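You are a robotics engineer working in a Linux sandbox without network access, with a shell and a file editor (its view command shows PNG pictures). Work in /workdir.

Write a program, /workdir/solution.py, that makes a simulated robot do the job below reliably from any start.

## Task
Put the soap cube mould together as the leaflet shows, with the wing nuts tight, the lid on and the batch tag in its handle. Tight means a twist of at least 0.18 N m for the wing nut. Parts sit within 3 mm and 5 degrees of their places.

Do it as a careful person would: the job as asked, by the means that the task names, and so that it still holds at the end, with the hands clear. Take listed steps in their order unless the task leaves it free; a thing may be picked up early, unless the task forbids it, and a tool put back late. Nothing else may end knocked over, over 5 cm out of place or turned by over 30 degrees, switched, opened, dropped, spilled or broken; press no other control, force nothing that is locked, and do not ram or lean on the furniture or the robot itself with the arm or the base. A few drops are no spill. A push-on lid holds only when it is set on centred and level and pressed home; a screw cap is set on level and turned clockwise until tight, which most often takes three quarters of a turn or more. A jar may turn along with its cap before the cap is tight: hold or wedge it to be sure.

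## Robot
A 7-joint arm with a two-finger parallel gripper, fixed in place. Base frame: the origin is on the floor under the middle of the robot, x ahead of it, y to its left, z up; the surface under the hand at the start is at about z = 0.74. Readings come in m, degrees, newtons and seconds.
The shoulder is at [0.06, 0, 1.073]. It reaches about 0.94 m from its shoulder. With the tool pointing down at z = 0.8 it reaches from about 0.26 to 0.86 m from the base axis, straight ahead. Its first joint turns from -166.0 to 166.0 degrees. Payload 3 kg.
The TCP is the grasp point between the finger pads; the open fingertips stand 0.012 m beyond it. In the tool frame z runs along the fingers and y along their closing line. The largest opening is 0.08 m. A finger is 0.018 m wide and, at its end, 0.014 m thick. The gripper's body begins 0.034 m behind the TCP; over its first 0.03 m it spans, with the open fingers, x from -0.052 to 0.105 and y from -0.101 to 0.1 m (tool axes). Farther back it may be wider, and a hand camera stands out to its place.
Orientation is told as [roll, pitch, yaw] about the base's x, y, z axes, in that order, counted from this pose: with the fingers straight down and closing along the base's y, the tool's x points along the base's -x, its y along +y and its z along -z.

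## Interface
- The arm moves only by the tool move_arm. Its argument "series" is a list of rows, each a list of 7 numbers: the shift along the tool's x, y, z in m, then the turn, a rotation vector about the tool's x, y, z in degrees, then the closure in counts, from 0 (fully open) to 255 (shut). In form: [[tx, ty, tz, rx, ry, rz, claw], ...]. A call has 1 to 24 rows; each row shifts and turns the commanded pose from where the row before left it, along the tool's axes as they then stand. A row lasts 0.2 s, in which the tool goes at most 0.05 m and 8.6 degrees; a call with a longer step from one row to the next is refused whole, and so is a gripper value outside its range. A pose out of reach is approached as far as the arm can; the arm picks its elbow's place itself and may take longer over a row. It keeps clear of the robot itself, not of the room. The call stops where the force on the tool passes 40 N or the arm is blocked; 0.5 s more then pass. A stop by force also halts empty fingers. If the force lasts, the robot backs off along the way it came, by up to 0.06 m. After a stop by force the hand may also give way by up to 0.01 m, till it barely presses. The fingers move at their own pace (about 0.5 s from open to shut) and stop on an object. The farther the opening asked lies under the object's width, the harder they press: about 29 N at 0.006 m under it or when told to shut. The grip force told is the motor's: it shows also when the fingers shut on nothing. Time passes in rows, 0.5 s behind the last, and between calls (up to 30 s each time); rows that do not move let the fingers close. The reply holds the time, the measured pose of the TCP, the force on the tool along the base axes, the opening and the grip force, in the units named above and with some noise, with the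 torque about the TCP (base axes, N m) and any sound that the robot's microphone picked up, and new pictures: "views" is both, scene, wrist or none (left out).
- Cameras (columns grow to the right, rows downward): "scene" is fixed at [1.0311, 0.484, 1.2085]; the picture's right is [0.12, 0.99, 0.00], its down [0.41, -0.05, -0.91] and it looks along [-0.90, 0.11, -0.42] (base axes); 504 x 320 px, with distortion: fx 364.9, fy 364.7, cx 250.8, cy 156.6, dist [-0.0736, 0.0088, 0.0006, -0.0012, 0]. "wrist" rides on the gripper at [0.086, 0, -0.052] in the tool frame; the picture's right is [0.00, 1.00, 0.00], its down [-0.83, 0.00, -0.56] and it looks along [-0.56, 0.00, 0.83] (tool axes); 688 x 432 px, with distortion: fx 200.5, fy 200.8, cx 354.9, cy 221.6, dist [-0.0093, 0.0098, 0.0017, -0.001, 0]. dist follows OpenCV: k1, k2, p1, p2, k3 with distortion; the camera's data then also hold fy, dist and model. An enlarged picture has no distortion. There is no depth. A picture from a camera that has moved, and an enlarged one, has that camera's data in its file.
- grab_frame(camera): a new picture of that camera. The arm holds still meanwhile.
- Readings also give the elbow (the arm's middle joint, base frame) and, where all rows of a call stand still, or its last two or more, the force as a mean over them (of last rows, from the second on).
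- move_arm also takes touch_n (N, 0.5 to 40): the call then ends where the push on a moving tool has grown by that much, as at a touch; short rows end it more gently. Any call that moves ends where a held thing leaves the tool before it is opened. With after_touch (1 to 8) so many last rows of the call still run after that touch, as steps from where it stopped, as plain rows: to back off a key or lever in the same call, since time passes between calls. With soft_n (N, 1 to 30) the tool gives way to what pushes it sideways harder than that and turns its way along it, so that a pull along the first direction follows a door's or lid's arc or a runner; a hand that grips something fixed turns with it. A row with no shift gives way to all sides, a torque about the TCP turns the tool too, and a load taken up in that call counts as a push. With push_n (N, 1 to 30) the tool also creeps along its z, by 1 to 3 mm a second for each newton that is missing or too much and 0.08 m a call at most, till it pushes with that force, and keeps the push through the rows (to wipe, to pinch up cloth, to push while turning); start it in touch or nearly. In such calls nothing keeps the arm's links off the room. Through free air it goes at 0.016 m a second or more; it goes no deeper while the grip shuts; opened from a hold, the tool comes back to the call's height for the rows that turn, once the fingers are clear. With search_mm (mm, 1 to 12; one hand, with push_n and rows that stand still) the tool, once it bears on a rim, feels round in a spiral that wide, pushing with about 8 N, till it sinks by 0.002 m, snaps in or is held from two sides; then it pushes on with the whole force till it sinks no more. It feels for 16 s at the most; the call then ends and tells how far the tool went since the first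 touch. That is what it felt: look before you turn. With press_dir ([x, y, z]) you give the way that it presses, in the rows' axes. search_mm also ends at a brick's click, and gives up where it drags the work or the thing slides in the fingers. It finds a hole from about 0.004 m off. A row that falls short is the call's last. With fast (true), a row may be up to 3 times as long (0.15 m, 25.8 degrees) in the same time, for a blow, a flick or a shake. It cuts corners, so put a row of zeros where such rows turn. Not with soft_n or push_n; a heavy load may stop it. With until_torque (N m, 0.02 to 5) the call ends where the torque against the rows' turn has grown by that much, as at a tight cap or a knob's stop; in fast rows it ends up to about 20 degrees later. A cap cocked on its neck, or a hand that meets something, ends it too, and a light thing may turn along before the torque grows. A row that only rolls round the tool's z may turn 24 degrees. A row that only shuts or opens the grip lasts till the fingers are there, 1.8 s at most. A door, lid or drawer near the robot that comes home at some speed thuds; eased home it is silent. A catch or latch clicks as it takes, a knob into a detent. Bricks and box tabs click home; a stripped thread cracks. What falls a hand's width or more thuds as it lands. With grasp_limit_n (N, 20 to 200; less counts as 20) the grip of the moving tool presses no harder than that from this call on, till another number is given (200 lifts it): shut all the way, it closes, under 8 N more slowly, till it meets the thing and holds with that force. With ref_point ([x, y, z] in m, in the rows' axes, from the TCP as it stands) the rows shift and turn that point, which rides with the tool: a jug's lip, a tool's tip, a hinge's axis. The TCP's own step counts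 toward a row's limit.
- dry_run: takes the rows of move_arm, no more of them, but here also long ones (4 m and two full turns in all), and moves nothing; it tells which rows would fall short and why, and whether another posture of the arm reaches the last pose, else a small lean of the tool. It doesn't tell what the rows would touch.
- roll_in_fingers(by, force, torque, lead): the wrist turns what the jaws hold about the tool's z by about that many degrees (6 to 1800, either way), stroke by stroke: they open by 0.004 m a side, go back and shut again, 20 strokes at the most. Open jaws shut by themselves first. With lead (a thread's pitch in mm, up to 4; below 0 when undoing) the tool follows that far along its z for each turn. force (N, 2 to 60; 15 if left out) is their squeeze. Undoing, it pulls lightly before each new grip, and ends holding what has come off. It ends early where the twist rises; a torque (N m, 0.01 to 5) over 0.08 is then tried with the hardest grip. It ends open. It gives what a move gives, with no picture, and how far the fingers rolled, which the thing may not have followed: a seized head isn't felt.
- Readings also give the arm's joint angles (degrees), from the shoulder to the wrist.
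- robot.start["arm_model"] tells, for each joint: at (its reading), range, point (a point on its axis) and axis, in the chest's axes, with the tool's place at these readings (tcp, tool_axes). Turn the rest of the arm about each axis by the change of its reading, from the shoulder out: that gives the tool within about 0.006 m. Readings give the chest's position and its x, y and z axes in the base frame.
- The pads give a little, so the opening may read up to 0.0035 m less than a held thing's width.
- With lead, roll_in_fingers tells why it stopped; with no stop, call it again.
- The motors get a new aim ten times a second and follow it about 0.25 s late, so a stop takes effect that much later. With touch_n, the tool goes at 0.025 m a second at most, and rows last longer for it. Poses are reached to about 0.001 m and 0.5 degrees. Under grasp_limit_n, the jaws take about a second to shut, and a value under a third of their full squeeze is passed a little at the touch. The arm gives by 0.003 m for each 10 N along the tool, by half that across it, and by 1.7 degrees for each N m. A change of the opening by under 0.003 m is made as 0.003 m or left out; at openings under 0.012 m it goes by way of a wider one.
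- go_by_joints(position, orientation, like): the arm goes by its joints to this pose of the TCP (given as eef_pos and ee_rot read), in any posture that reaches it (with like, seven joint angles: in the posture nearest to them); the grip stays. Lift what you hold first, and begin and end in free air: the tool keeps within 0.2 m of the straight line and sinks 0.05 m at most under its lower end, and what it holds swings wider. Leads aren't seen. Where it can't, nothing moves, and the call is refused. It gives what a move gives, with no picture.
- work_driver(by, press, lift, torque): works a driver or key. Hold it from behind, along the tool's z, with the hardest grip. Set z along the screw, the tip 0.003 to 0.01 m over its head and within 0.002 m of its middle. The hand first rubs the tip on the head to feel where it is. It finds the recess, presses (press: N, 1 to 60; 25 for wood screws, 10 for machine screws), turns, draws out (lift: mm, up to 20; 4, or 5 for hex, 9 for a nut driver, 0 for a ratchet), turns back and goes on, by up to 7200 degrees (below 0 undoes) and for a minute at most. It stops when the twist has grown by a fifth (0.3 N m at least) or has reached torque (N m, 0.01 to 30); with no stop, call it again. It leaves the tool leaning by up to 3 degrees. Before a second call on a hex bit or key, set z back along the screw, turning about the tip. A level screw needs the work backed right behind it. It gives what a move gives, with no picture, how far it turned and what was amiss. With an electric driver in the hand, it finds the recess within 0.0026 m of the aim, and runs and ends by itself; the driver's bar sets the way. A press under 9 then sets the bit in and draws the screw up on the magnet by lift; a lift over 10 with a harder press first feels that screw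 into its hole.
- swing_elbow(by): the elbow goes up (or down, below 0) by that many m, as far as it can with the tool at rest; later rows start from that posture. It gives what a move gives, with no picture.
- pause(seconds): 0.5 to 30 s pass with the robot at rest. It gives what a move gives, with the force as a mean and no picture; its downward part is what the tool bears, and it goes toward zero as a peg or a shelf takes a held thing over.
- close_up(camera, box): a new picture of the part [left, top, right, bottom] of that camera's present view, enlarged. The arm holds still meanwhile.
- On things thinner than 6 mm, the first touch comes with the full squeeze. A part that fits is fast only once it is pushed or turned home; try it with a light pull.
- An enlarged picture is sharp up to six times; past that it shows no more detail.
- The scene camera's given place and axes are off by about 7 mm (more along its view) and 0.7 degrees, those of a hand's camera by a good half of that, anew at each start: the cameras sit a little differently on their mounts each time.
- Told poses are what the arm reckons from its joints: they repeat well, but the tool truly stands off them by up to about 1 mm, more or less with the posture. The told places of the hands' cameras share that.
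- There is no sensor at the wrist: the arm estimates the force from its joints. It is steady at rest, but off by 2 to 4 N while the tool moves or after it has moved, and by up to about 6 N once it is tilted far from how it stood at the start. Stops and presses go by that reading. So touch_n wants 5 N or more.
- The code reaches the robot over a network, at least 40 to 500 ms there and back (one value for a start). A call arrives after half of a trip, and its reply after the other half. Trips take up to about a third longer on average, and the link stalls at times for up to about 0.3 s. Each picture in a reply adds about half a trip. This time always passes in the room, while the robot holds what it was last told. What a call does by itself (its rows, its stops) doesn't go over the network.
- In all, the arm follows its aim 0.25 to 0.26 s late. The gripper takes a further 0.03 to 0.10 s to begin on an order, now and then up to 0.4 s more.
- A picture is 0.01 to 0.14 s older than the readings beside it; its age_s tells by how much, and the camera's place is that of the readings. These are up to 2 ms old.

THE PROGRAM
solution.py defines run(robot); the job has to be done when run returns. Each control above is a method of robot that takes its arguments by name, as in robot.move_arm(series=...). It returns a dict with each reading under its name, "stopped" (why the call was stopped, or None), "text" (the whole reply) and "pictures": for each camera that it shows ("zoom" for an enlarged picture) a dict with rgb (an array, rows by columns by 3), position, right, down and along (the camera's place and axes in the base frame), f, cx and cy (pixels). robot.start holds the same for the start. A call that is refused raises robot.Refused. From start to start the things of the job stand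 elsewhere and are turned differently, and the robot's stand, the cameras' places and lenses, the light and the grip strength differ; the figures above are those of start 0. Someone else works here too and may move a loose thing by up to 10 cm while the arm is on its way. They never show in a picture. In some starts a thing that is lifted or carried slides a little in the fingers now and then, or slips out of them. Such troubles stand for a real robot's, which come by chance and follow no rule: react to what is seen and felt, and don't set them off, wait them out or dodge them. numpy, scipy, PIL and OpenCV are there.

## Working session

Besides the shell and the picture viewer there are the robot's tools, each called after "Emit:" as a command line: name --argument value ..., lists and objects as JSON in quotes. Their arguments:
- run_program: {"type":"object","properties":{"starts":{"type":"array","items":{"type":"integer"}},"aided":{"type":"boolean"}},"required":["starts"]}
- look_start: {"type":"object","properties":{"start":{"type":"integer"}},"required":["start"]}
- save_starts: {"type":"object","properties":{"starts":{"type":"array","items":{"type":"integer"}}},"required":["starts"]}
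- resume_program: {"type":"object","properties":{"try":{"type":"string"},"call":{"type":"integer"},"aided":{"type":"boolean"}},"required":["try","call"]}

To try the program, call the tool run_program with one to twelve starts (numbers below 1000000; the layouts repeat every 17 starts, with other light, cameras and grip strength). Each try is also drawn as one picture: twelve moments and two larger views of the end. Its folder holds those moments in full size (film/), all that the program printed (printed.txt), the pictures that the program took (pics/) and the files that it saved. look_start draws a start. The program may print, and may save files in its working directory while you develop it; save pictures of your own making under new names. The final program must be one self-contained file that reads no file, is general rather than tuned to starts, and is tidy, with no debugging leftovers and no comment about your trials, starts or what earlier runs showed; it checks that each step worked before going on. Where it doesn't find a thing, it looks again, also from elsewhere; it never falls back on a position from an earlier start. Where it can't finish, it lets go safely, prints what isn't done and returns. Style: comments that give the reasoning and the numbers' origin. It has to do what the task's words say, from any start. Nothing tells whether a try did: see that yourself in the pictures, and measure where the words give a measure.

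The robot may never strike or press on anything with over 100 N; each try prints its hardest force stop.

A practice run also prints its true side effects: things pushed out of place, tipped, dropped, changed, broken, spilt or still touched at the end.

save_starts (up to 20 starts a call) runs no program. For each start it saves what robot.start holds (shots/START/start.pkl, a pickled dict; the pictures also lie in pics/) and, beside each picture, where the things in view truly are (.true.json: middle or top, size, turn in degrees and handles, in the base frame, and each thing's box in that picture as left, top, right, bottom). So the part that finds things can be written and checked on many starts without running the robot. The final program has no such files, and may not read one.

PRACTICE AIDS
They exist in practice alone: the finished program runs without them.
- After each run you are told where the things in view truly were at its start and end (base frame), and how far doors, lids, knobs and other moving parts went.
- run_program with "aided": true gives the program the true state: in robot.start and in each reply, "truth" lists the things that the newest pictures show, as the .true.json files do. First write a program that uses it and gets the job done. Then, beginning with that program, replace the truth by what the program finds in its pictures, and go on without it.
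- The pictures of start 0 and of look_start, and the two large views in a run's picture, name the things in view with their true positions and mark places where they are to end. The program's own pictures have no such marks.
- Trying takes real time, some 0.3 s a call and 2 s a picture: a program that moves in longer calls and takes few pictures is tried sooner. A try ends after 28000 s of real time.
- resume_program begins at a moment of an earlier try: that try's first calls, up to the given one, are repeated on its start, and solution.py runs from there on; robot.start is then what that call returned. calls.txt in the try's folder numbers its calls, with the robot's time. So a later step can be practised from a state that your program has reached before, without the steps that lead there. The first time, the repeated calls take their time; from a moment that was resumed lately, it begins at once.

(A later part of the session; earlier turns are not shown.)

```bash
cd /workdir && ls src dev | head -120 && wc -l src/*.py && cat src/a_head.py src/b_shapes.py
```

```text
dev:
build.py
dims.py
dv.py
ev.py
fl.py
lib0.py
log.py
m0.npy
meas.py
p_fallen.py
reach.py
rec.py
rep.py
resume.py
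s011.pkl
sf.py
show.py
spots.pkl
sub.py
t1.py
t10.py
t11.py
t12.py
t13.py
t14.py
t15.py
t16.py
t17.py
t18.py
t19.py
t2.py
t20.py
t21.py
t22.py
t23.py
t24.py
t25.py
t26.py
t27.py
t28.py
t3.py
t30.py
t31.py
t32.py
t33.py
t34.py
t35.py
t36.py
t37.py
t38.py
t39.py
t4.py
t40.py
t41.py
t42.py
t43.py
t44.py
t45.py
t46.py
t47.py
t48.py
t5.py
t6.py
t7.py
t8.py
t9.py
x_aided.py
x_boot.py
x_coll.py
x_data.py
x_drift.py
x_drop.py
x_fly.py
x_inject.py
x_mast.py
x_n.py
x_prec.py
x_survey.py
x_t.py
x_t1.py
x_wall.py

src:
a_head.py
b_shapes.py
c_vision.py
d_arm.py
e_find.py
e_lying.py
f_plan.py
g_bench.py
h_build.py
i_nuts.py
z_run.py
    99 src/a_head.py
   282 src/b_shapes.py
   296 src/c_vision.py
   246 src/d_arm.py
   213 src/e_find.py
   132 src/e_lying.py
   141 src/f_plan.py
   310 src/g_bench.py
   259 src/h_build.py
   275 src/i_nuts.py
    61 src/z_run.py
  2314 total
"""Puts the soap cube mould together in the order of its leaflet.

The fits between the parts are about half a millimetre, finer than the cameras' told places and the
arm's told pose. So every part is described by its edges (sizes measured on the kit), the hand camera
is calibrated on the mould's base, and before each insertion the held part and its seat are measured
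in the same picture, where those errors cancel.

Lengths are in m and angles in degrees, except in the parts' drawings, which are in mm.
A pose is a 4 x 4 matrix in the robot's base frame.
"""
import collections
import contextlib
import functools
import itertools

import cv2
import numpy as np
from scipy import ndimage
from scipy.optimize import least_squares
from scipy.spatial import ConvexHull
from scipy.spatial.transform import Rotation

MM = 0.001
TABLE = 0.74  # the height of the table, as the task gives it


# ---------------------------------------------------------------------------------------- poses

def pose(position=(0, 0, 0), rotation=None):
    matrix = np.eye(4)
    matrix[:3, 3] = position
    if rotation is not None:
        matrix[:3, :3] = rotation
    return matrix


def shift(x=0.0, y=0.0, z=0.0):
    return pose((x, y, z))


def turn(axis, degrees):
    return pose(rotation=cv2.Rodrigues(np.radians(degrees) * np.eye(3)['xyz'.index(axis)])[0])


def inv(matrix):
    return np.linalg.inv(matrix)


def from_step(step):
    """The pose of a step: three shifts and a rotation vector in degrees."""
    return pose(step[:3], Rotation.from_rotvec(step[3:], degrees=True).as_matrix())


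def to_step(matrix):
    return np.r_[matrix[:3, 3], Rotation.from_matrix(matrix[:3, :3]).as_rotvec(degrees=True)]


def apply(matrix, points):
    return np.asarray(points) @ matrix[:3, :3].T + matrix[:3, 3]


def unit(vectors):
    return vectors / (np.linalg.norm(vectors, axis=-1, keepdims=True) + 1e-12)


def wrap(degrees, period=360):
    return (degrees + period / 2) % period - period / 2


def heading(vector):
    return np.degrees(np.arctan2(vector[1], vector[0]))


def yaw_of(matrix):
    return heading(matrix[:3, 0])


def tilt_of(matrix):
    return np.degrees(np.arccos(np.clip(matrix[2, 2], -1, 1)))


def standing(position, yaw):
    return pose(position) @ turn('z', yaw)


def upright(matrix):
    return standing(matrix[:3, 3], yaw_of(matrix))


def raised(matrix, height):
    return shift(z=height) @ matrix


def distance(a, b):
    return np.linalg.norm(a[:3, 3] - b[:3, 3])


DOWN = turn('y', 180)  # the tool's axes at roll = pitch = yaw = 0


# ------------------------------------------------------------------------------ the parts' drawings

class Shape:
    """A thing as a camera sees it: pieces of edge, round rods, and convex solids that hide edges.

    It is drawn in mm, with the origin in the middle of its foot, x along it and z up.
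    """
    FACES = 12  # every solid is padded to this many faces, so that all are tested in one array

    def __init__(self, name, size, piece=7.0):
        self.name, self.size, self.piece = name, np.array(size) * MM, piece
        self.points, self.reaches = np.zeros((0, 3)), np.zeros((0, 3))
        self.solids, self.rods = np.zeros((0, self.FACES, 4)), []
        self.middle = shift(z=self.size[2] / 2)
        self.radii = np.sqrt(np.sum(self.size ** 2) - self.size ** 2) / 2  # of its corners, about each axis

    def line(self, a, b):
        a, b = np.array(a, float), np.array(b, float)
        count = max(1, round(np.linalg.norm(b - a) / self.piece))
        along = (np.arange(count)[:, None] + 0.5) / count
        self._add(a + along * (b - a), np.tile(0.3 * (b - a) / count, (count, 1)))

    def loop(self, corners):
        for a, b in zip(corners, [*corners[1:], corners[0]]):
            self.line(a, b)

    def rectangle(self, half_x, half_y, z, y=0.0):
        self.loop([(i * half_x, y + j * half_y, z) for i, j in ((1, 1), (-1, 1), (-1, -1), (1, -1))])

    def ring(self, centre, radius, count=12):
        angle = (np.arange(count) + 0.5) * 2 * np.pi / count
        spoke = radius * np.c_[np.cos(angle), np.sin(angle), 0 * angle]
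        self._add(centre + spoke, 0.12 * np.cross((0, 0, 1), spoke))

    def solid(self, corners):
        # 0.15 mm undersize, so that a solid doesn't hide its own visible edges.
        faces = np.unique(ConvexHull(np.array(corners, float)).equations.round(5), axis=0)
        faces[:, 3] = (faces[:, 3] + 0.15) * MM
        self.solids = np.concatenate([self.solids, [np.resize(faces, (self.FACES, 4))]])

    def block(self, xs, ys, zs):
        self.solid(list(itertools.product(xs, ys, zs)))

    def prism(self, xs, ys, zs):
        """A block with all its edges."""
        self.block(xs, ys, zs)
        for a, b in itertools.combinations(itertools.product(xs, ys, zs), 2):
            if np.count_nonzero(np.subtract(a, b)) == 1:
                self.line(a, b)

    def box(self, half_x, half_y, low, high):
        self.prism((-half_x, half_x), (-half_y, half_y), (low, high))

    def rod(self, x, y, heights, radii):
        """An upright cylinder or cone: where its outline lies depends on the camera."""
        angles = np.arange(10) * np.pi / 5
        self.solid([(x + r * np.cos(a), y + r * np.sin(a), z) for z, r in zip(heights, radii) for a in angles])
        count = max(2, round((heights[1] - heights[0]) / self.piece))
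        for part in (np.arange(count) + 0.5) / count:
            z, radius = (np.interp(part, (0, 1), ends) for ends in (heights, radii))
            self.rods.append(np.array([x, y, z, radius, 0.3 * (heights[1] - heights[0]) / count]) * MM)

    def _add(self, points, reaches):
        self.points = np.r_[self.points, points * MM]
        self.reaches = np.r_[self.reaches, reaches * MM]

    def edges(self, eye):
        """The middles and half lengths of all pieces of edge, for a camera at `eye` (shape's frame)."""
        if not self.rods:
            return self.points, self.reaches
        rods = np.array(self.rods)
        side = unit(np.cross((0, 0, 1), eye - rods[:, :3])) * rods[:, 3:4]
        up = rods[:, 4:] * (0, 0, 1)
        return np.r_[self.points, rods[:, :3] + side, rods[:, :3] - side], np.r_[self.reaches, up, up]

    def corners(self):
        x, y, z = self.size
        return np.array(list(itertools.product((-x / 2, x / 2), (-y / 2, y / 2), (0, z))))


CROSS_X = (-61.1, -20.4, 20.4, 61.1)  # where the short dividers stand: five cells along the mould
CROSS_Y = (-20.5, 20.5)               # where the long dividers stand: three cells across it
STUD_X, STUD_Y, STUD_TOP = 124.7, 70.0, 68.5
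END_GROOVE_X = 106.2                  # the middle of the grooves that take the short walls
WALL_HEIGHT, BAR_HEIGHT, BASE_HEIGHT, LINER = 50.0, 10.0, 20.0, 0.7
DIVIDER_HEIGHT, RIB_HEIGHT, LID_HEIGHT, SLOT_DEPTH = 44.0, 6.0, 36.0, 13.8
HUB_HEIGHT, THROAT = 10.1, 4.0


def slot(x):
    """A divider's slot: 4 mm wide, with a 6.6 mm mouth. (mouth, side, side, mouth) along x."""
    return x - 3.3, x - 2, x + 2, x + 3.3


def teeth(half, cuts):
    """What is left between the cuts, each as (mouth, side, side, mouth) along x."""
    return np.r_[-half, -half, np.ravel(cuts), half, half].reshape(-1, 4)[:, [1, 0, 3, 2]]


def draw_wall(name, length, thickness, cuts, depth):
    """A wall with upright grooves in its -y face; they widen in their top 4 mm."""
    shape = Shape(name, (length, thickness, WALL_HEIGHT))
    half, back, top, throat = length / 2, thickness / 2, WALL_HEIGHT, WALL_HEIGHT - THROAT
    floor = depth - back
    shape.block((-half, half), (floor, back), (0, top))
    outline, foot = [(half, back, top), (-half, back, top)], [(half, back, 0), (-half, back, 0)]
    for mouth_0, side_0, side_1, mouth_1 in teeth(half, cuts):
        profile = ((side_0, 0), (side_0, throat), (mouth_0, top), (mouth_1, top), (side_1, throat), (side_1, 0))
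        shape.solid([(x, y, z) for x, z in profile for y in (-back, floor + 1)])
        outline += [(mouth_0, floor, top), (mouth_0, -back, top), (mouth_1, -back, top), (mouth_1, floor, top)]
        foot += [(side_0, floor, 0), (side_0, -back, 0), (side_1, -back, 0), (side_1, floor, 0)]
        for side, mouth in ((side_0, mouth_0), (side_1, mouth_1)):
            shape.line((side, -back, 0), (side, -back, throat))
            shape.line((side, -back, throat), (mouth, -back, top))
            if side != mouth:
                shape.line((side, -back, throat), (side, floor, throat))
    shape.loop(outline)
    shape.loop(foot)
    for x in (-half, half):
        shape.line((x, back, 0), (x, back, top))
    return shape


def draw_long_wall():
    wide = (98.3, 99.6, 112.75, 112.75)  # only its inner side has a lead-in
    shape = draw_wall('long wall', 276, 20, [[-x for x in wide[::-1]], *map(slot, CROSS_X), wide], 6.0)
    for x in (-STUD_X, STUD_X):
        shape.ring((x, 0, WALL_HEIGHT), 4.6)
    return shape


def draw_divider(name, length, crossings, slots_up):
    """A 3 mm plate, 44 mm high, slotted to half its height."""
    shape = Shape(name, (length, 3, 44))
    half = length / 2
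    spine, rim = (0, 44) if slots_up else (44, 0)
    throat = rim + (-3 if slots_up else 3)
    shape.block((-half, half), (-1.5, 1.5), (spine, 22))
    outline = [(half, spine), (-half, spine)]
    for mouth_0, side_0, side_1, mouth_1 in teeth(half, [slot(x) for x in crossings]):
        shape.block((mouth_0, mouth_1), (-1.5, 1.5), (spine, rim))
        outline += [(side_0, 22), (side_0, throat), (mouth_0, rim), (mouth_1, rim), (side_1, throat), (side_1, 22)]
    for y in (-1.5, 1.5):
        shape.loop([(x, y, z) for x, z in outline])
    for x, z in outline:
        if z == 44:
            shape.line((x, -1.5, z), (x, 1.5, z))
    return shape


def draw_plain(name, size, piece=7.0):
    shape = Shape(name, size, piece)
    shape.box(size[0] / 2, size[1] / 2, 0, size[2])
    return shape


def draw_bar():
    shape = draw_plain('clamp bar', (172, 35.8, BAR_HEIGHT))
    for x in (-STUD_Y, STUD_Y):
        shape.ring((x, 0, BAR_HEIGHT), 4.8)
    return shape


def draw_base():
    """Unlike the others it has its origin in its top face, on which the mould is built."""
    shape = Shape('base', (290, 180, STUD_TOP))
    shape.box(144.8, 89.8, -16.5, 0)
    shape.rectangle(100.15, 60.15, LINER)
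    for x, y in itertools.product((-STUD_X, STUD_X), (-STUD_Y, STUD_Y)):
        shape.rod(x, y, (0, STUD_TOP - 1), (4, 4))
        shape.ring((x, y, STUD_TOP), 3, 8)
    return shape


def draw_lid():
    """The pane is clear: it hides nothing, and the ribs under it show."""
    shape = Shape('lid', (209, 160, LID_HEIGHT))
    for z in (RIB_HEIGHT, RIB_HEIGHT + 4):
        shape.rectangle(104.5, 79.9, z)
    for y in (-53.4, 53.4):
        shape.rectangle(98.2, 4.9, RIB_HEIGHT, y)
    shape.box(46, 9.5, RIB_HEIGHT + 4, LID_HEIGHT)
    shape.rectangle(38, 2.65, LID_HEIGHT)
    return shape


def draw_nut():
    shape = Shape('wing nut', (33, 17, 19), piece=3.0)
    shape.rod(0, 0, (0, HUB_HEIGHT), (8.3, 7.5))
    for z, radius in ((0, 8.3), (HUB_HEIGHT, 7.5)):
        shape.ring((0, 0, z), radius, 16)
        shape.ring((0, 0, z), 4.25)
    wing = ((6.7, HUB_HEIGHT), (10.6, 19.0), (14.4, 19.0), (16.5, 14.4), (13.8, 6.2), (8.0, 3.2))
    for side in (-1, 1):
        shape.solid([(side * x, y, z) for x, z in wing for y in (-1.7, 1.7)])
        for (x0, z0), (x1, z1) in zip(wing, wing[1:]):
            shape.line((side * x1, -1.7, z1), (side * x1, 1.7, z1))
            for y in (-1.7, 1.7):
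                shape.line((side * x0, y, z0), (side * x1, y, z1))
    return shape


def draw_wrist():
    """All the room that the wrist may take, in the tool's frame: it is 120 mm thick and stands 88 mm off to any side."""
    shape = Shape('wrist', (0, 0, 0))
    shape.rod(0, 0, (-210, -147), (160, 112))
    shape.ring((0, 0, -147), 112, 24)
    return shape


WRIST = draw_wrist()
BASE = draw_base()
LONG_WALL = draw_long_wall()
SHORT_WALL = draw_wall('short wall', 129.7, 11.7, [slot(y) for y in CROSS_Y], 4.5)
LONG_DIVIDER = draw_divider('long divider', 207, CROSS_X, slots_up=True)
SHORT_DIVIDER = draw_divider('short divider', 130, CROSS_Y, slots_up=False)
BAR = draw_bar()
LID = draw_lid()
TAG = draw_plain('batch tag', (74, 2.2, 50), piece=5.0)
NUT = draw_nut()
RACKS = {plate: draw_plain('rack', (plate.size[0] / MM + 10, 13, 12)) for plate in (LONG_DIVIDER, SHORT_DIVIDER, TAG)}
SNAG = draw_plain('snag', (6, 6, 6))
BAR_REST = draw_plain('rest', (8, 36, 8))  # one stands 40 mm to each side of a bar's middle
RACK_SCREEN = Shape('screen', (0, 0, 0))   # only there to hide a plate's foot, with room for the plate to be off
RACK_SCREEN.block((-130, 130), (-30, 30), (-5, 12.5))
# The table, from a point on its front edge. Only 180 mm of that edge are drawn.
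TABLE_SLAB = Shape('table', (2600, 1400, 0))
TABLE_SLAB.block((-1300, 300), (0, 700), (-150, 0))
TABLE_SLAB.line((10, 0, 0), (190, 0, 0))
FINGER_END, FINGER_SIDE = 12.3 * MM, 9.3 * MM  # from the TCP


@functools.lru_cache
def draw_hand(opening):
    """The fingers, the body and the camera on its stalk, in the tool's frame; the opening is in mm."""
    shape = Shape('hand', (0, 0, 0))
    inner = opening / 2
    for side in (-1, 1):
        shape.prism((-9.3, 9.3), (side * inner, side * (inner + 14.5)), (-7, 12.3))
        shape.solid([(x, side * (inner + y), z)
                     for x in (-11, 11) for y, z in ((8, -6), (15, -6), (27, -27), (27, -34), (10, -34))])
    shape.prism((-21, 21), (-101, 101), (-42, -34))
    shape.prism((-32, 32), (-101, 101), (-110, -42))
    shape.prism((-52, -32), (-25, 25), (-110, -45))
    shape.prism((32, 105), (-45, 45), (-90, -38))
    return shape


class Part:
    """A shape at a place. Of a part in the mould, `seat` is the place where it belongs. One that has `fallen`
    may lie any way; all others stand on their foot."""

    def __init__(self, shape, place, seat=None, fallen=False):
        self.shape, self.place, self.seat, self.fallen = shape, place, seat, fallen

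    def middle(self):
        return (self.place @ self.shape.middle)[:3, 3]

    def corners(self):
        return apply(self.place, self.shape.corners())

    def stands_over(self, point, margin):
        return np.max(ConvexHull(self.corners()[:, :2]).equations @ (*point[:2], 1)) < margin

    def solids(self):
        """The solids as faces (a, b, c, d); inside is where all of a solid's faces give less than zero."""
        return self.shape.solids @ inv(self.place)

    def gaps(self, points):
        """About how far each point is from the part; below zero it is inside."""
        solids = self.solids()
        depths = (points @ solids[..., :3].reshape(-1, 3).T).reshape(len(points), -1, Shape.FACES) + solids[..., 3]
        return depths.max(axis=2).min(axis=1)

    def gap_to(self, others):
        """About the least distance to the other parts."""
        pairs = (pair for other in others for pair in ((self, other), (other, self)))
        return min((one.gaps(apply(other.place, other.shape.points)).min() for one, other in pairs), default=1.0)

    def moved(self, slide):
        return Part(self.shape, shift(*slide) @ self.place, fallen=True)
```

```bash
cd /workdir && cat src/h_build.py
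```

```text
# ------------------------------------------------------------------------- parts that drop into place

class Builder:
    """Takes the parts that drop into their seats, and puts them there."""
    TOUCH = 10  # N; the force reading wanders by up to 4 N in a move
    # A part that catches is lifted a little and let down again, off by these (mm, mm, degrees). The arm
    # meets a pose to about 0.5 mm, which is about the play.
    NUDGES = 2 * ((0, 0, 0), (0, 0, 0), (0, 0, 0), (0, 0.7, 0), (0, -0.7, 0), (0.7, 0, 0), (-0.7, 0, 0), (0, 0, 0.4),
                  (0, 0, -0.4), (0.7, 0.7, 0), (-0.7, -0.7, 0), (0.7, -0.7, 0), (-0.7, 0.7, 0))
    # On the studs' ledge a part has 1.1 mm of play, twice that under it. Slid to and fro (mm along it, across it
    # and down, at 3 N a mm) it finds the way; the grip's give takes up half of such a stroke.
    ZIGZAG = ((0, 0, -1), (0, 2.5, -2), (0, -2.5, -2.5), (1.5, 2.5, -3), (1.5, -2.5, -3.5), (-1.5, 2.5, -4),
              (-1.5, -2.5, -4.5), (0, 0, -5))

    def __init__(self, arm, bench):
        self.arm, self.bench = arm, bench
        self.doubted = set()  # the kinds of part that seemed shifted, and have been searched for since

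    def make_room(self):
        """Beside a standing wall the hand can't get down to a bar, so such a bar is laid on the other one first."""
        arm, bench = self.arm, self.bench
        walls = [Part(seat.shape, bench.base @ seat.place) for seat in WALLS_AND_DIVIDERS if seat.shape is LONG_WALL]
        bars = [part for part in bench.loose if part.shape is BAR]
        shut_in = [bar for bar in bars if not any(grasps_on(arm, bar, HOLDS[BAR], walls))]
        if len(shut_in) != 1 or len(bars) != 2:
            return
        bar, lower = shut_in[0], next(part for part in bars if part not in shut_in)
        target = raised(lower.place, BAR_HEIGHT * MM)
        bench.loose.remove(bar)
        planned = not lower.fallen and plan(arm, bar, HOLDS[BAR], target, BOTH_WAYS, 0, bench.obstacles())
        if not planned:
            bench.loose.append(self.rearrange(bar))
            return
        grasp, way = planned
        self.take(bar, grasp)
        tool = target @ way @ grasp.tool
        arm.travel(raised(tool, 0.01))
        arm.move(raised(tool, -2 * MM), speed=0.025, touch_n=6)
        arm.release()
        bench.loose.append(Part(BAR, target @ way))

    def put_in(self, seat):
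        bench = self.bench
        target = bench.base @ bench.target(seat)

        def effort(part):
            """A fallen part goes first, and the upper of two; then one that needs no turning round, then the nearest."""
            swing = min(abs(wrap(yaw_of(target @ way) - yaw_of(part.place))) for way in seat.ways)
            on_top = any(other.stands_over(part.middle(), 0) and other.middle()[2] < part.middle()[2] for other in like)
            return not on_top, not part.fallen, swing > 120, distance(part.place, target)

        like = [part for part in bench.loose if part.shape is seat.shape]
        if not like:
            raise Trouble(f'no {seat.shape.name} was found')
        part = min(like, key=effort)
        bench.loose.remove(part)
        moves = 0
        while not (planned := plan(self.arm, part, HOLDS[seat.shape], target, seat.ways, seat.entry, bench.obstacles())):
            moves += 1
            if moves > 4:
                raise Trouble(f'no grasp on the {seat.shape.name} serves at its seat')
            part = self.rearrange(part)
        grasp, way = planned
        dbg('=====', seat.shape.name, 'grasp', round(grasp.along * 1e3), grasp.pitch, grasp.roll, grasp.height * 1e3, 'yaw', round(tool_yaw(grasp.at(part))), 'way', yaw_of(way), 'fallen' * part.fallen, 't', self.arm.reply['t'])
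        self.take(part, grasp)
        self.insert(seat, way, inv(grasp.tool))
        self.arm.release()
        self.check(seat, way)

    def plan_lay_out(self, part):
        """How to take a part as it lies to the free end of the table.

        Lying on a face, it can only be pinched by its edges. It is left with its top over the table's edge, where
        the fingers get at both faces. A wall, bar or lid that is the right way up is set on its foot. Any other
        is let go leaning by 30 degrees, so that it falls on a face.
        Returns the part as a box, the grasp, the tool's pose for setting it down, and whether it lies on a face.
        """
        bench, shape = self.bench, part.shape
        for quarter, box, hold in boxes_of(part):
            on_face = quarter[2, 1] == 1 and shape is not BAR
            stays = on_face or quarter[2, 2] == 1 and shape not in RACKS
            yard = bench.table.place @ shift(max(0.07, box.shape.size[0] / 2 + 0.008), 0.035 if on_face else 0.09)
            # The plan leaves 12 mm under the part, which may slide or swivel in the fingers.
            target = yard @ shift(z=0.012) @ (turn('z', 180) if stays else turn('x', -30))
            if planned := plan(self.arm, box, hold, target, BOTH_WAYS[:1] if on_face else BOTH_WAYS, 0.03, bench.obstacles()):
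                grasp, way = planned
                dbg('===== lay out', shape.name, 'on face', on_face, 'stays', stays, 'grasp', round(grasp.along * 1e3), grasp.pitch, grasp.roll, grasp.height * 1e3, 'yaw', round(tool_yaw(grasp.at(box))))
                return box, grasp, target @ way @ grasp.tool, on_face
        return None

    def lay_out(self, box, grasp, setting, on_face):
        arm, bench = self.arm, self.bench
        self.take(box, grasp, to_ground=grasp.flat)
        arm.travel(raised(setting, 0.03), setting)
        arm.move(raised(setting, -0.018), speed=0.012, touch_n=6)
        dbg('  set down', mmdeg(to_step(inv(setting) @ arm.tool)), arm.force, arm.opening * 1e3)
        arm.release()
        if on_face:
            # Now that it lies flat, it is pinched afresh and slid out till its middle is 5 mm from the edge.
            arm.move(raised(setting, -0.019), speed=0.006, touch_n=5)
            arm.move(raised(arm.aim, 0.5 * MM))
            arm.grip(grasp.opening)
            dbg('  pinched', arm.opening * 1e3, arm.force, arm.tool[2, 3] * 1e3)
            arm.move(shift(*-0.03 * bench.table.place[:3, 1]) @ arm.aim, speed=0.03, rest=1)
            arm.release()
        arm.move(arm.aim @ shift(z=-0.03), speed=0.05)
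        return (setting @ inv(grasp.tool))[:3, 3]

    def plan_drag(self, part):
        """The shortest slide that leaves room for a grasp on a part, and the tool's pose for pressing on its top."""
        arm, obstacles, boxes = self.arm, self.bench.obstacles(), list(boxes_of(part))
        dip = min(part.gap_to(obstacles), 0) - 2 * MM  # as measured, it may dip into what it lies on
        _, box, _ = boxes[0]
        top = [apply(box.place, box.shape.size * (along, 0, 1)) for along in (0, 0.2, -0.2, 0.4, -0.4)]
        presses = [standing(point, yaw) @ turn('y', lean) @ shift(-np.sign(lean) * FINGER_SIDE, 0, FINGER_END) @ DOWN
                   for point, lean, yaw in itertools.product(top, (0, 12, -12, 24, -24, 36, -36), range(0, 360, 15))]
        presses = [tool for tool in presses if hand_clear(tool, 0, obstacles, MM) and arm.reaches(tool)]

        def moved(part, slide):
            return Part(part.shape, shift(*slide) @ part.place, fallen=True)

        def has_grasp(slide):
            return any(any(grasps_on(arm, moved(box, slide), hold._replace(highers=hold.highers[1:2], rolls=hold.rolls[::9]), obstacles))
                       for _, box, hold in boxes)

        for length, way in itertools.product(np.arange(0.03, 0.2, 0.015), range(0, 360, 15)) if presses else ():
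            # It goes 10 mm farther than it has to.
            slides = np.outer(np.arange(0.01, length + 0.011, 0.005), turn('z', yaw_of(box.place) + way)[:3, 0])
            if (self.bench.on_table(part.middle() + slides[-1], 0.05) and all(moved(part, slide).gap_to(obstacles) > dip for slide in slides[::-2])
                    and has_grasp(slides[-3]) and has_grasp(slides[-1])):
                for tool in presses:
                    if all(hand_clear(shift(*slide) @ tool, 0, obstacles, MM) for slide in slides[::-3]) and arm.reaches(shift(*slides[-1]) @ tool):
                        dbg('===== drag', part.shape.name, 'by', slides[-1] * 1e3, 'lean', tilt_of(tool @ DOWN), 'yaw', tool_yaw(tool), 'at', apply(inv(box.place), tool[:3, 3]) * 1e3)
                        return tool, slides[-1]
        return None

    def drag(self, tool, slide):
        """Slides a part along under the shut fingers, whose rubber holds it better than the ground does."""
        arm = self.arm
        arm.travel(arm.within_reach(raised(tool, 0.07)), tool)
        arm.jaws(0)
        arm.move(raised(tool, -0.005), speed=0.015, touch_n=6)
        dbg('  on top', mmdeg(to_step(inv(tool) @ arm.tool)), arm.force)
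        arm.move(shift(*slide) @ arm.aim, speed=0.04, push_n=7)
        dbg('  dragged', (arm.tool[:3, 3] - tool[:3, 3]) * 1e3, arm.force)
        arm.aim = arm.tool
        arm.move(arm.within_reach(raised(arm.aim, 0.03)), speed=0.05)

    def rearrange(self, part):
        """Moves a part that no grasp takes to its seat as it lies. Returns it as it is found afterwards."""
        if planned := self.plan_lay_out(part):
            spot = self.lay_out(*planned)
        elif planned := self.plan_drag(part):
            self.drag(*planned)
            spot = part.middle() + planned[1]
        else:
            raise Trouble(f'the hand finds no room at the {part.shape.name}')
        found, support = self.bench.measure(part.shape, spot)
        if support < 0.6:
            raise Trouble(f'the {part.shape.name} is not where it was moved to')
        return found

    def look_again(self, part, grasp):
        """A last look, from over everything and from beside the part: seen edge on, a plate doesn't show where it ends."""
        arm, tool = self.arm, grasp.at(part)
        lookouts = (shift(*side * part.place[:3, 1]) @ raised(tool, self.bench.mat[2, 3] + 0.13 - tool[2, 3]) for side in (-0.05, 0.05))
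        arm.travel(arm.within_reach(min(lookouts, key=lambda pose: abs(arm.spare_reach(pose) - arm.EASY_SPARE))), tool)
        arm.jaws(0.05)
        fit = fit_standing(part, [arm.look(part.corners())], self.bench.around())
        dbg('  part ', mmdeg(fit.freedoms[0].step), fit.support, fit.cross_support, len(fit.weights))
        shifted = fit.cross_support < 0.66 and part.shape not in self.doubted
        if shifted or fit.support < 0.6 or abs(wrap(yaw_of(fit.place) - yaw_of(part.place))) > 90:
            self.doubted.add(part.shape)
            raise Trouble(f'the {part.shape.name} is not where it was')
        part.place = upright(fit.place)

    def take(self, part, grasp, to_ground=False):
        """Grips a part and lifts it clear. For a thin one the fingers go on by up to 4.5 mm, till they meet the ground."""
        arm = self.arm
        if not part.fallen:
            self.look_again(part, grasp)
        tool = grasp.at(part)
        before = arm.within_reach(tool @ shift(z=-0.025))
        if part.fallen:
            arm.travel(arm.overhead(before), tool)
        arm.jaws(grasp.opening + (0 if grasp.flat else 0.08 * np.sin(np.radians(abs(grasp.roll)))))
        above = arm.within_reach(raised(before, 0.045))
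        # The room round a fallen part is less well known, so there the whole way down ends at a touch.
        stopped = arm.move(above, before, **({'touch_n': 1.5 * self.TOUCH} if part.fallen else {}))
        if stopped or arm.move(tool, speed=0.025, touch_n=self.TOUCH, rest=1) and distance(arm.tool, tool) > 2 * MM:
            self.bench.snags.append(Part(SNAG, tool @ shift(y=grasp.opening / 2 + 0.007)))
            raise Trouble(f'the fingers met something beside the {part.shape.name}')
        if to_ground:
            arm.move(arm.within_reach(tool @ shift(z=4.5 * MM)), speed=0.006, touch_n=5)
            dbg('  at ground', mmdeg(to_step(inv(tool) @ arm.tool)), arm.force)
        arm.grip(grasp.opening)
        # A plate comes out of its rack the way that it leans.
        held = tool @ inv(grasp.tool)
        up = (held if part.shape in RACKS and tilt_of(held) < 20 else np.eye(4))[:3, 2]
        arm.move(arm.within_reach(shift(*0.025 * up) @ arm.aim), speed=0.04)
        dbg('  lifted', arm.opening * 1e3, arm.force, arm.torque)
        if not arm.holds(grasp.width, 3 * MM if to_ground else 0):
            raise Trouble(f'the fingers missed the {part.shape.name}')
        if abs(tool[2, 1]) > 0.5:
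            # The hand is turned upright before it goes over anything.
            arm.rise()
            arm.travel(arm.within_reach(tool_pose(arm.aim[:3, 3], tool_yaw(tool))))

    def insert(self, seat, way, in_hand):
        """Lowers the held part into its seat.

        A part that catches at one end swivels between the pads under less force than the arm can feel.
        So it first goes slowly a little way into its guides, and goes on once both ends are seen to be in.
        """
        arm, bench = self.arm, self.bench
        ends = np.outer((-0.5, 0.5), (seat.shape.size[0], 0, 0))

        def tool_over(base, height, nudge=(0, 0, 0)):
            off = standing((nudge[0] * MM, nudge[1] * MM, height), nudge[2])
            return base @ bench.target(seat) @ off @ way @ inv(in_hand)

        def higher_end(base):
            return apply(inv(base @ seat.place) @ arm.tool @ in_hand, ends)[:, 2].max()

        base, in_hand = bench.bring(seat.shape, in_hand, raised(bench.target(seat), seat.entry + 0.02) @ way)
        for nudge in self.NUDGES:
            height = min(higher_end(base), seat.entry)
            inside = height < seat.past + 0.003
            start = min(height + 0.003, seat.past) if inside else height + 0.003
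            arm.move(arm.within_reach(tool_over(base, start, nudge)), speed=0.06, rest=1)
            if inside:
                # A stop takes effect 0.25 s late, so the last of the way is slow.
                if not arm.move(tool_over(base, 0.004, nudge), speed=0.025, touch_n=self.TOUCH):
                    arm.move(tool_over(base, -0.003, nudge), speed=0.01, touch_n=self.TOUCH)
            elif abs(height - seat.ledge) < 0.003:
                arm.move(*(tool_over(base, seat.ledge + z * MM, np.add(nudge, (x, y, 0))) for x, y, z in self.ZIGZAG),
                         speed=0.007, rest=1)
            else:
                arm.move(tool_over(base, seat.past, nudge), speed=0.012, touch_n=self.TOUCH)
            base, in_hand = bench.see_in_hand(seat.shape, in_hand)
            dbg('  down ', nudge, mmdeg(to_step(inv(base @ bench.target(seat) @ way) @ arm.tool @ in_hand)), arm.force)
            # The task allows 3 mm, and an end is measured to about 0.8 mm.
            if higher_end(base) < 2.2 * MM:
                return
        arm.move(arm.within_reach(raised(arm.aim, seat.entry + 0.01 - higher_end(base))), speed=0.05)
        raise Trouble(f'the {seat.shape.name} would not go in')

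    def check(self, seat, way):
        arm, bench = self.arm, self.bench
        arm.move(arm.within_reach(raised(arm.aim, 0.03)), arm.overhead(arm.aim), rest=1)
        part = Part(seat.shape, bench.base @ bench.target(seat) @ way)
        fit = bench.fit_mould(bench.look_at_mould(part), Freedom([part], (0.001, 0.001, 0.001, 0.7, 0.7, 0.5)))
        found = inv(bench.adopt(fit)) @ fit.place_of(part)
        dbg('  check', mmdeg(to_step(inv(seat.place @ way) @ found)))
        if fit.support_of([part]) < 0.45:
            raise Trouble(f'the {seat.shape.name} has not stayed in its seat')
        bench.built.append(Part(seat.shape, standing((*found[:2, 3], seat.place[2, 3]), yaw_of(found)), seat.place @ way))
```

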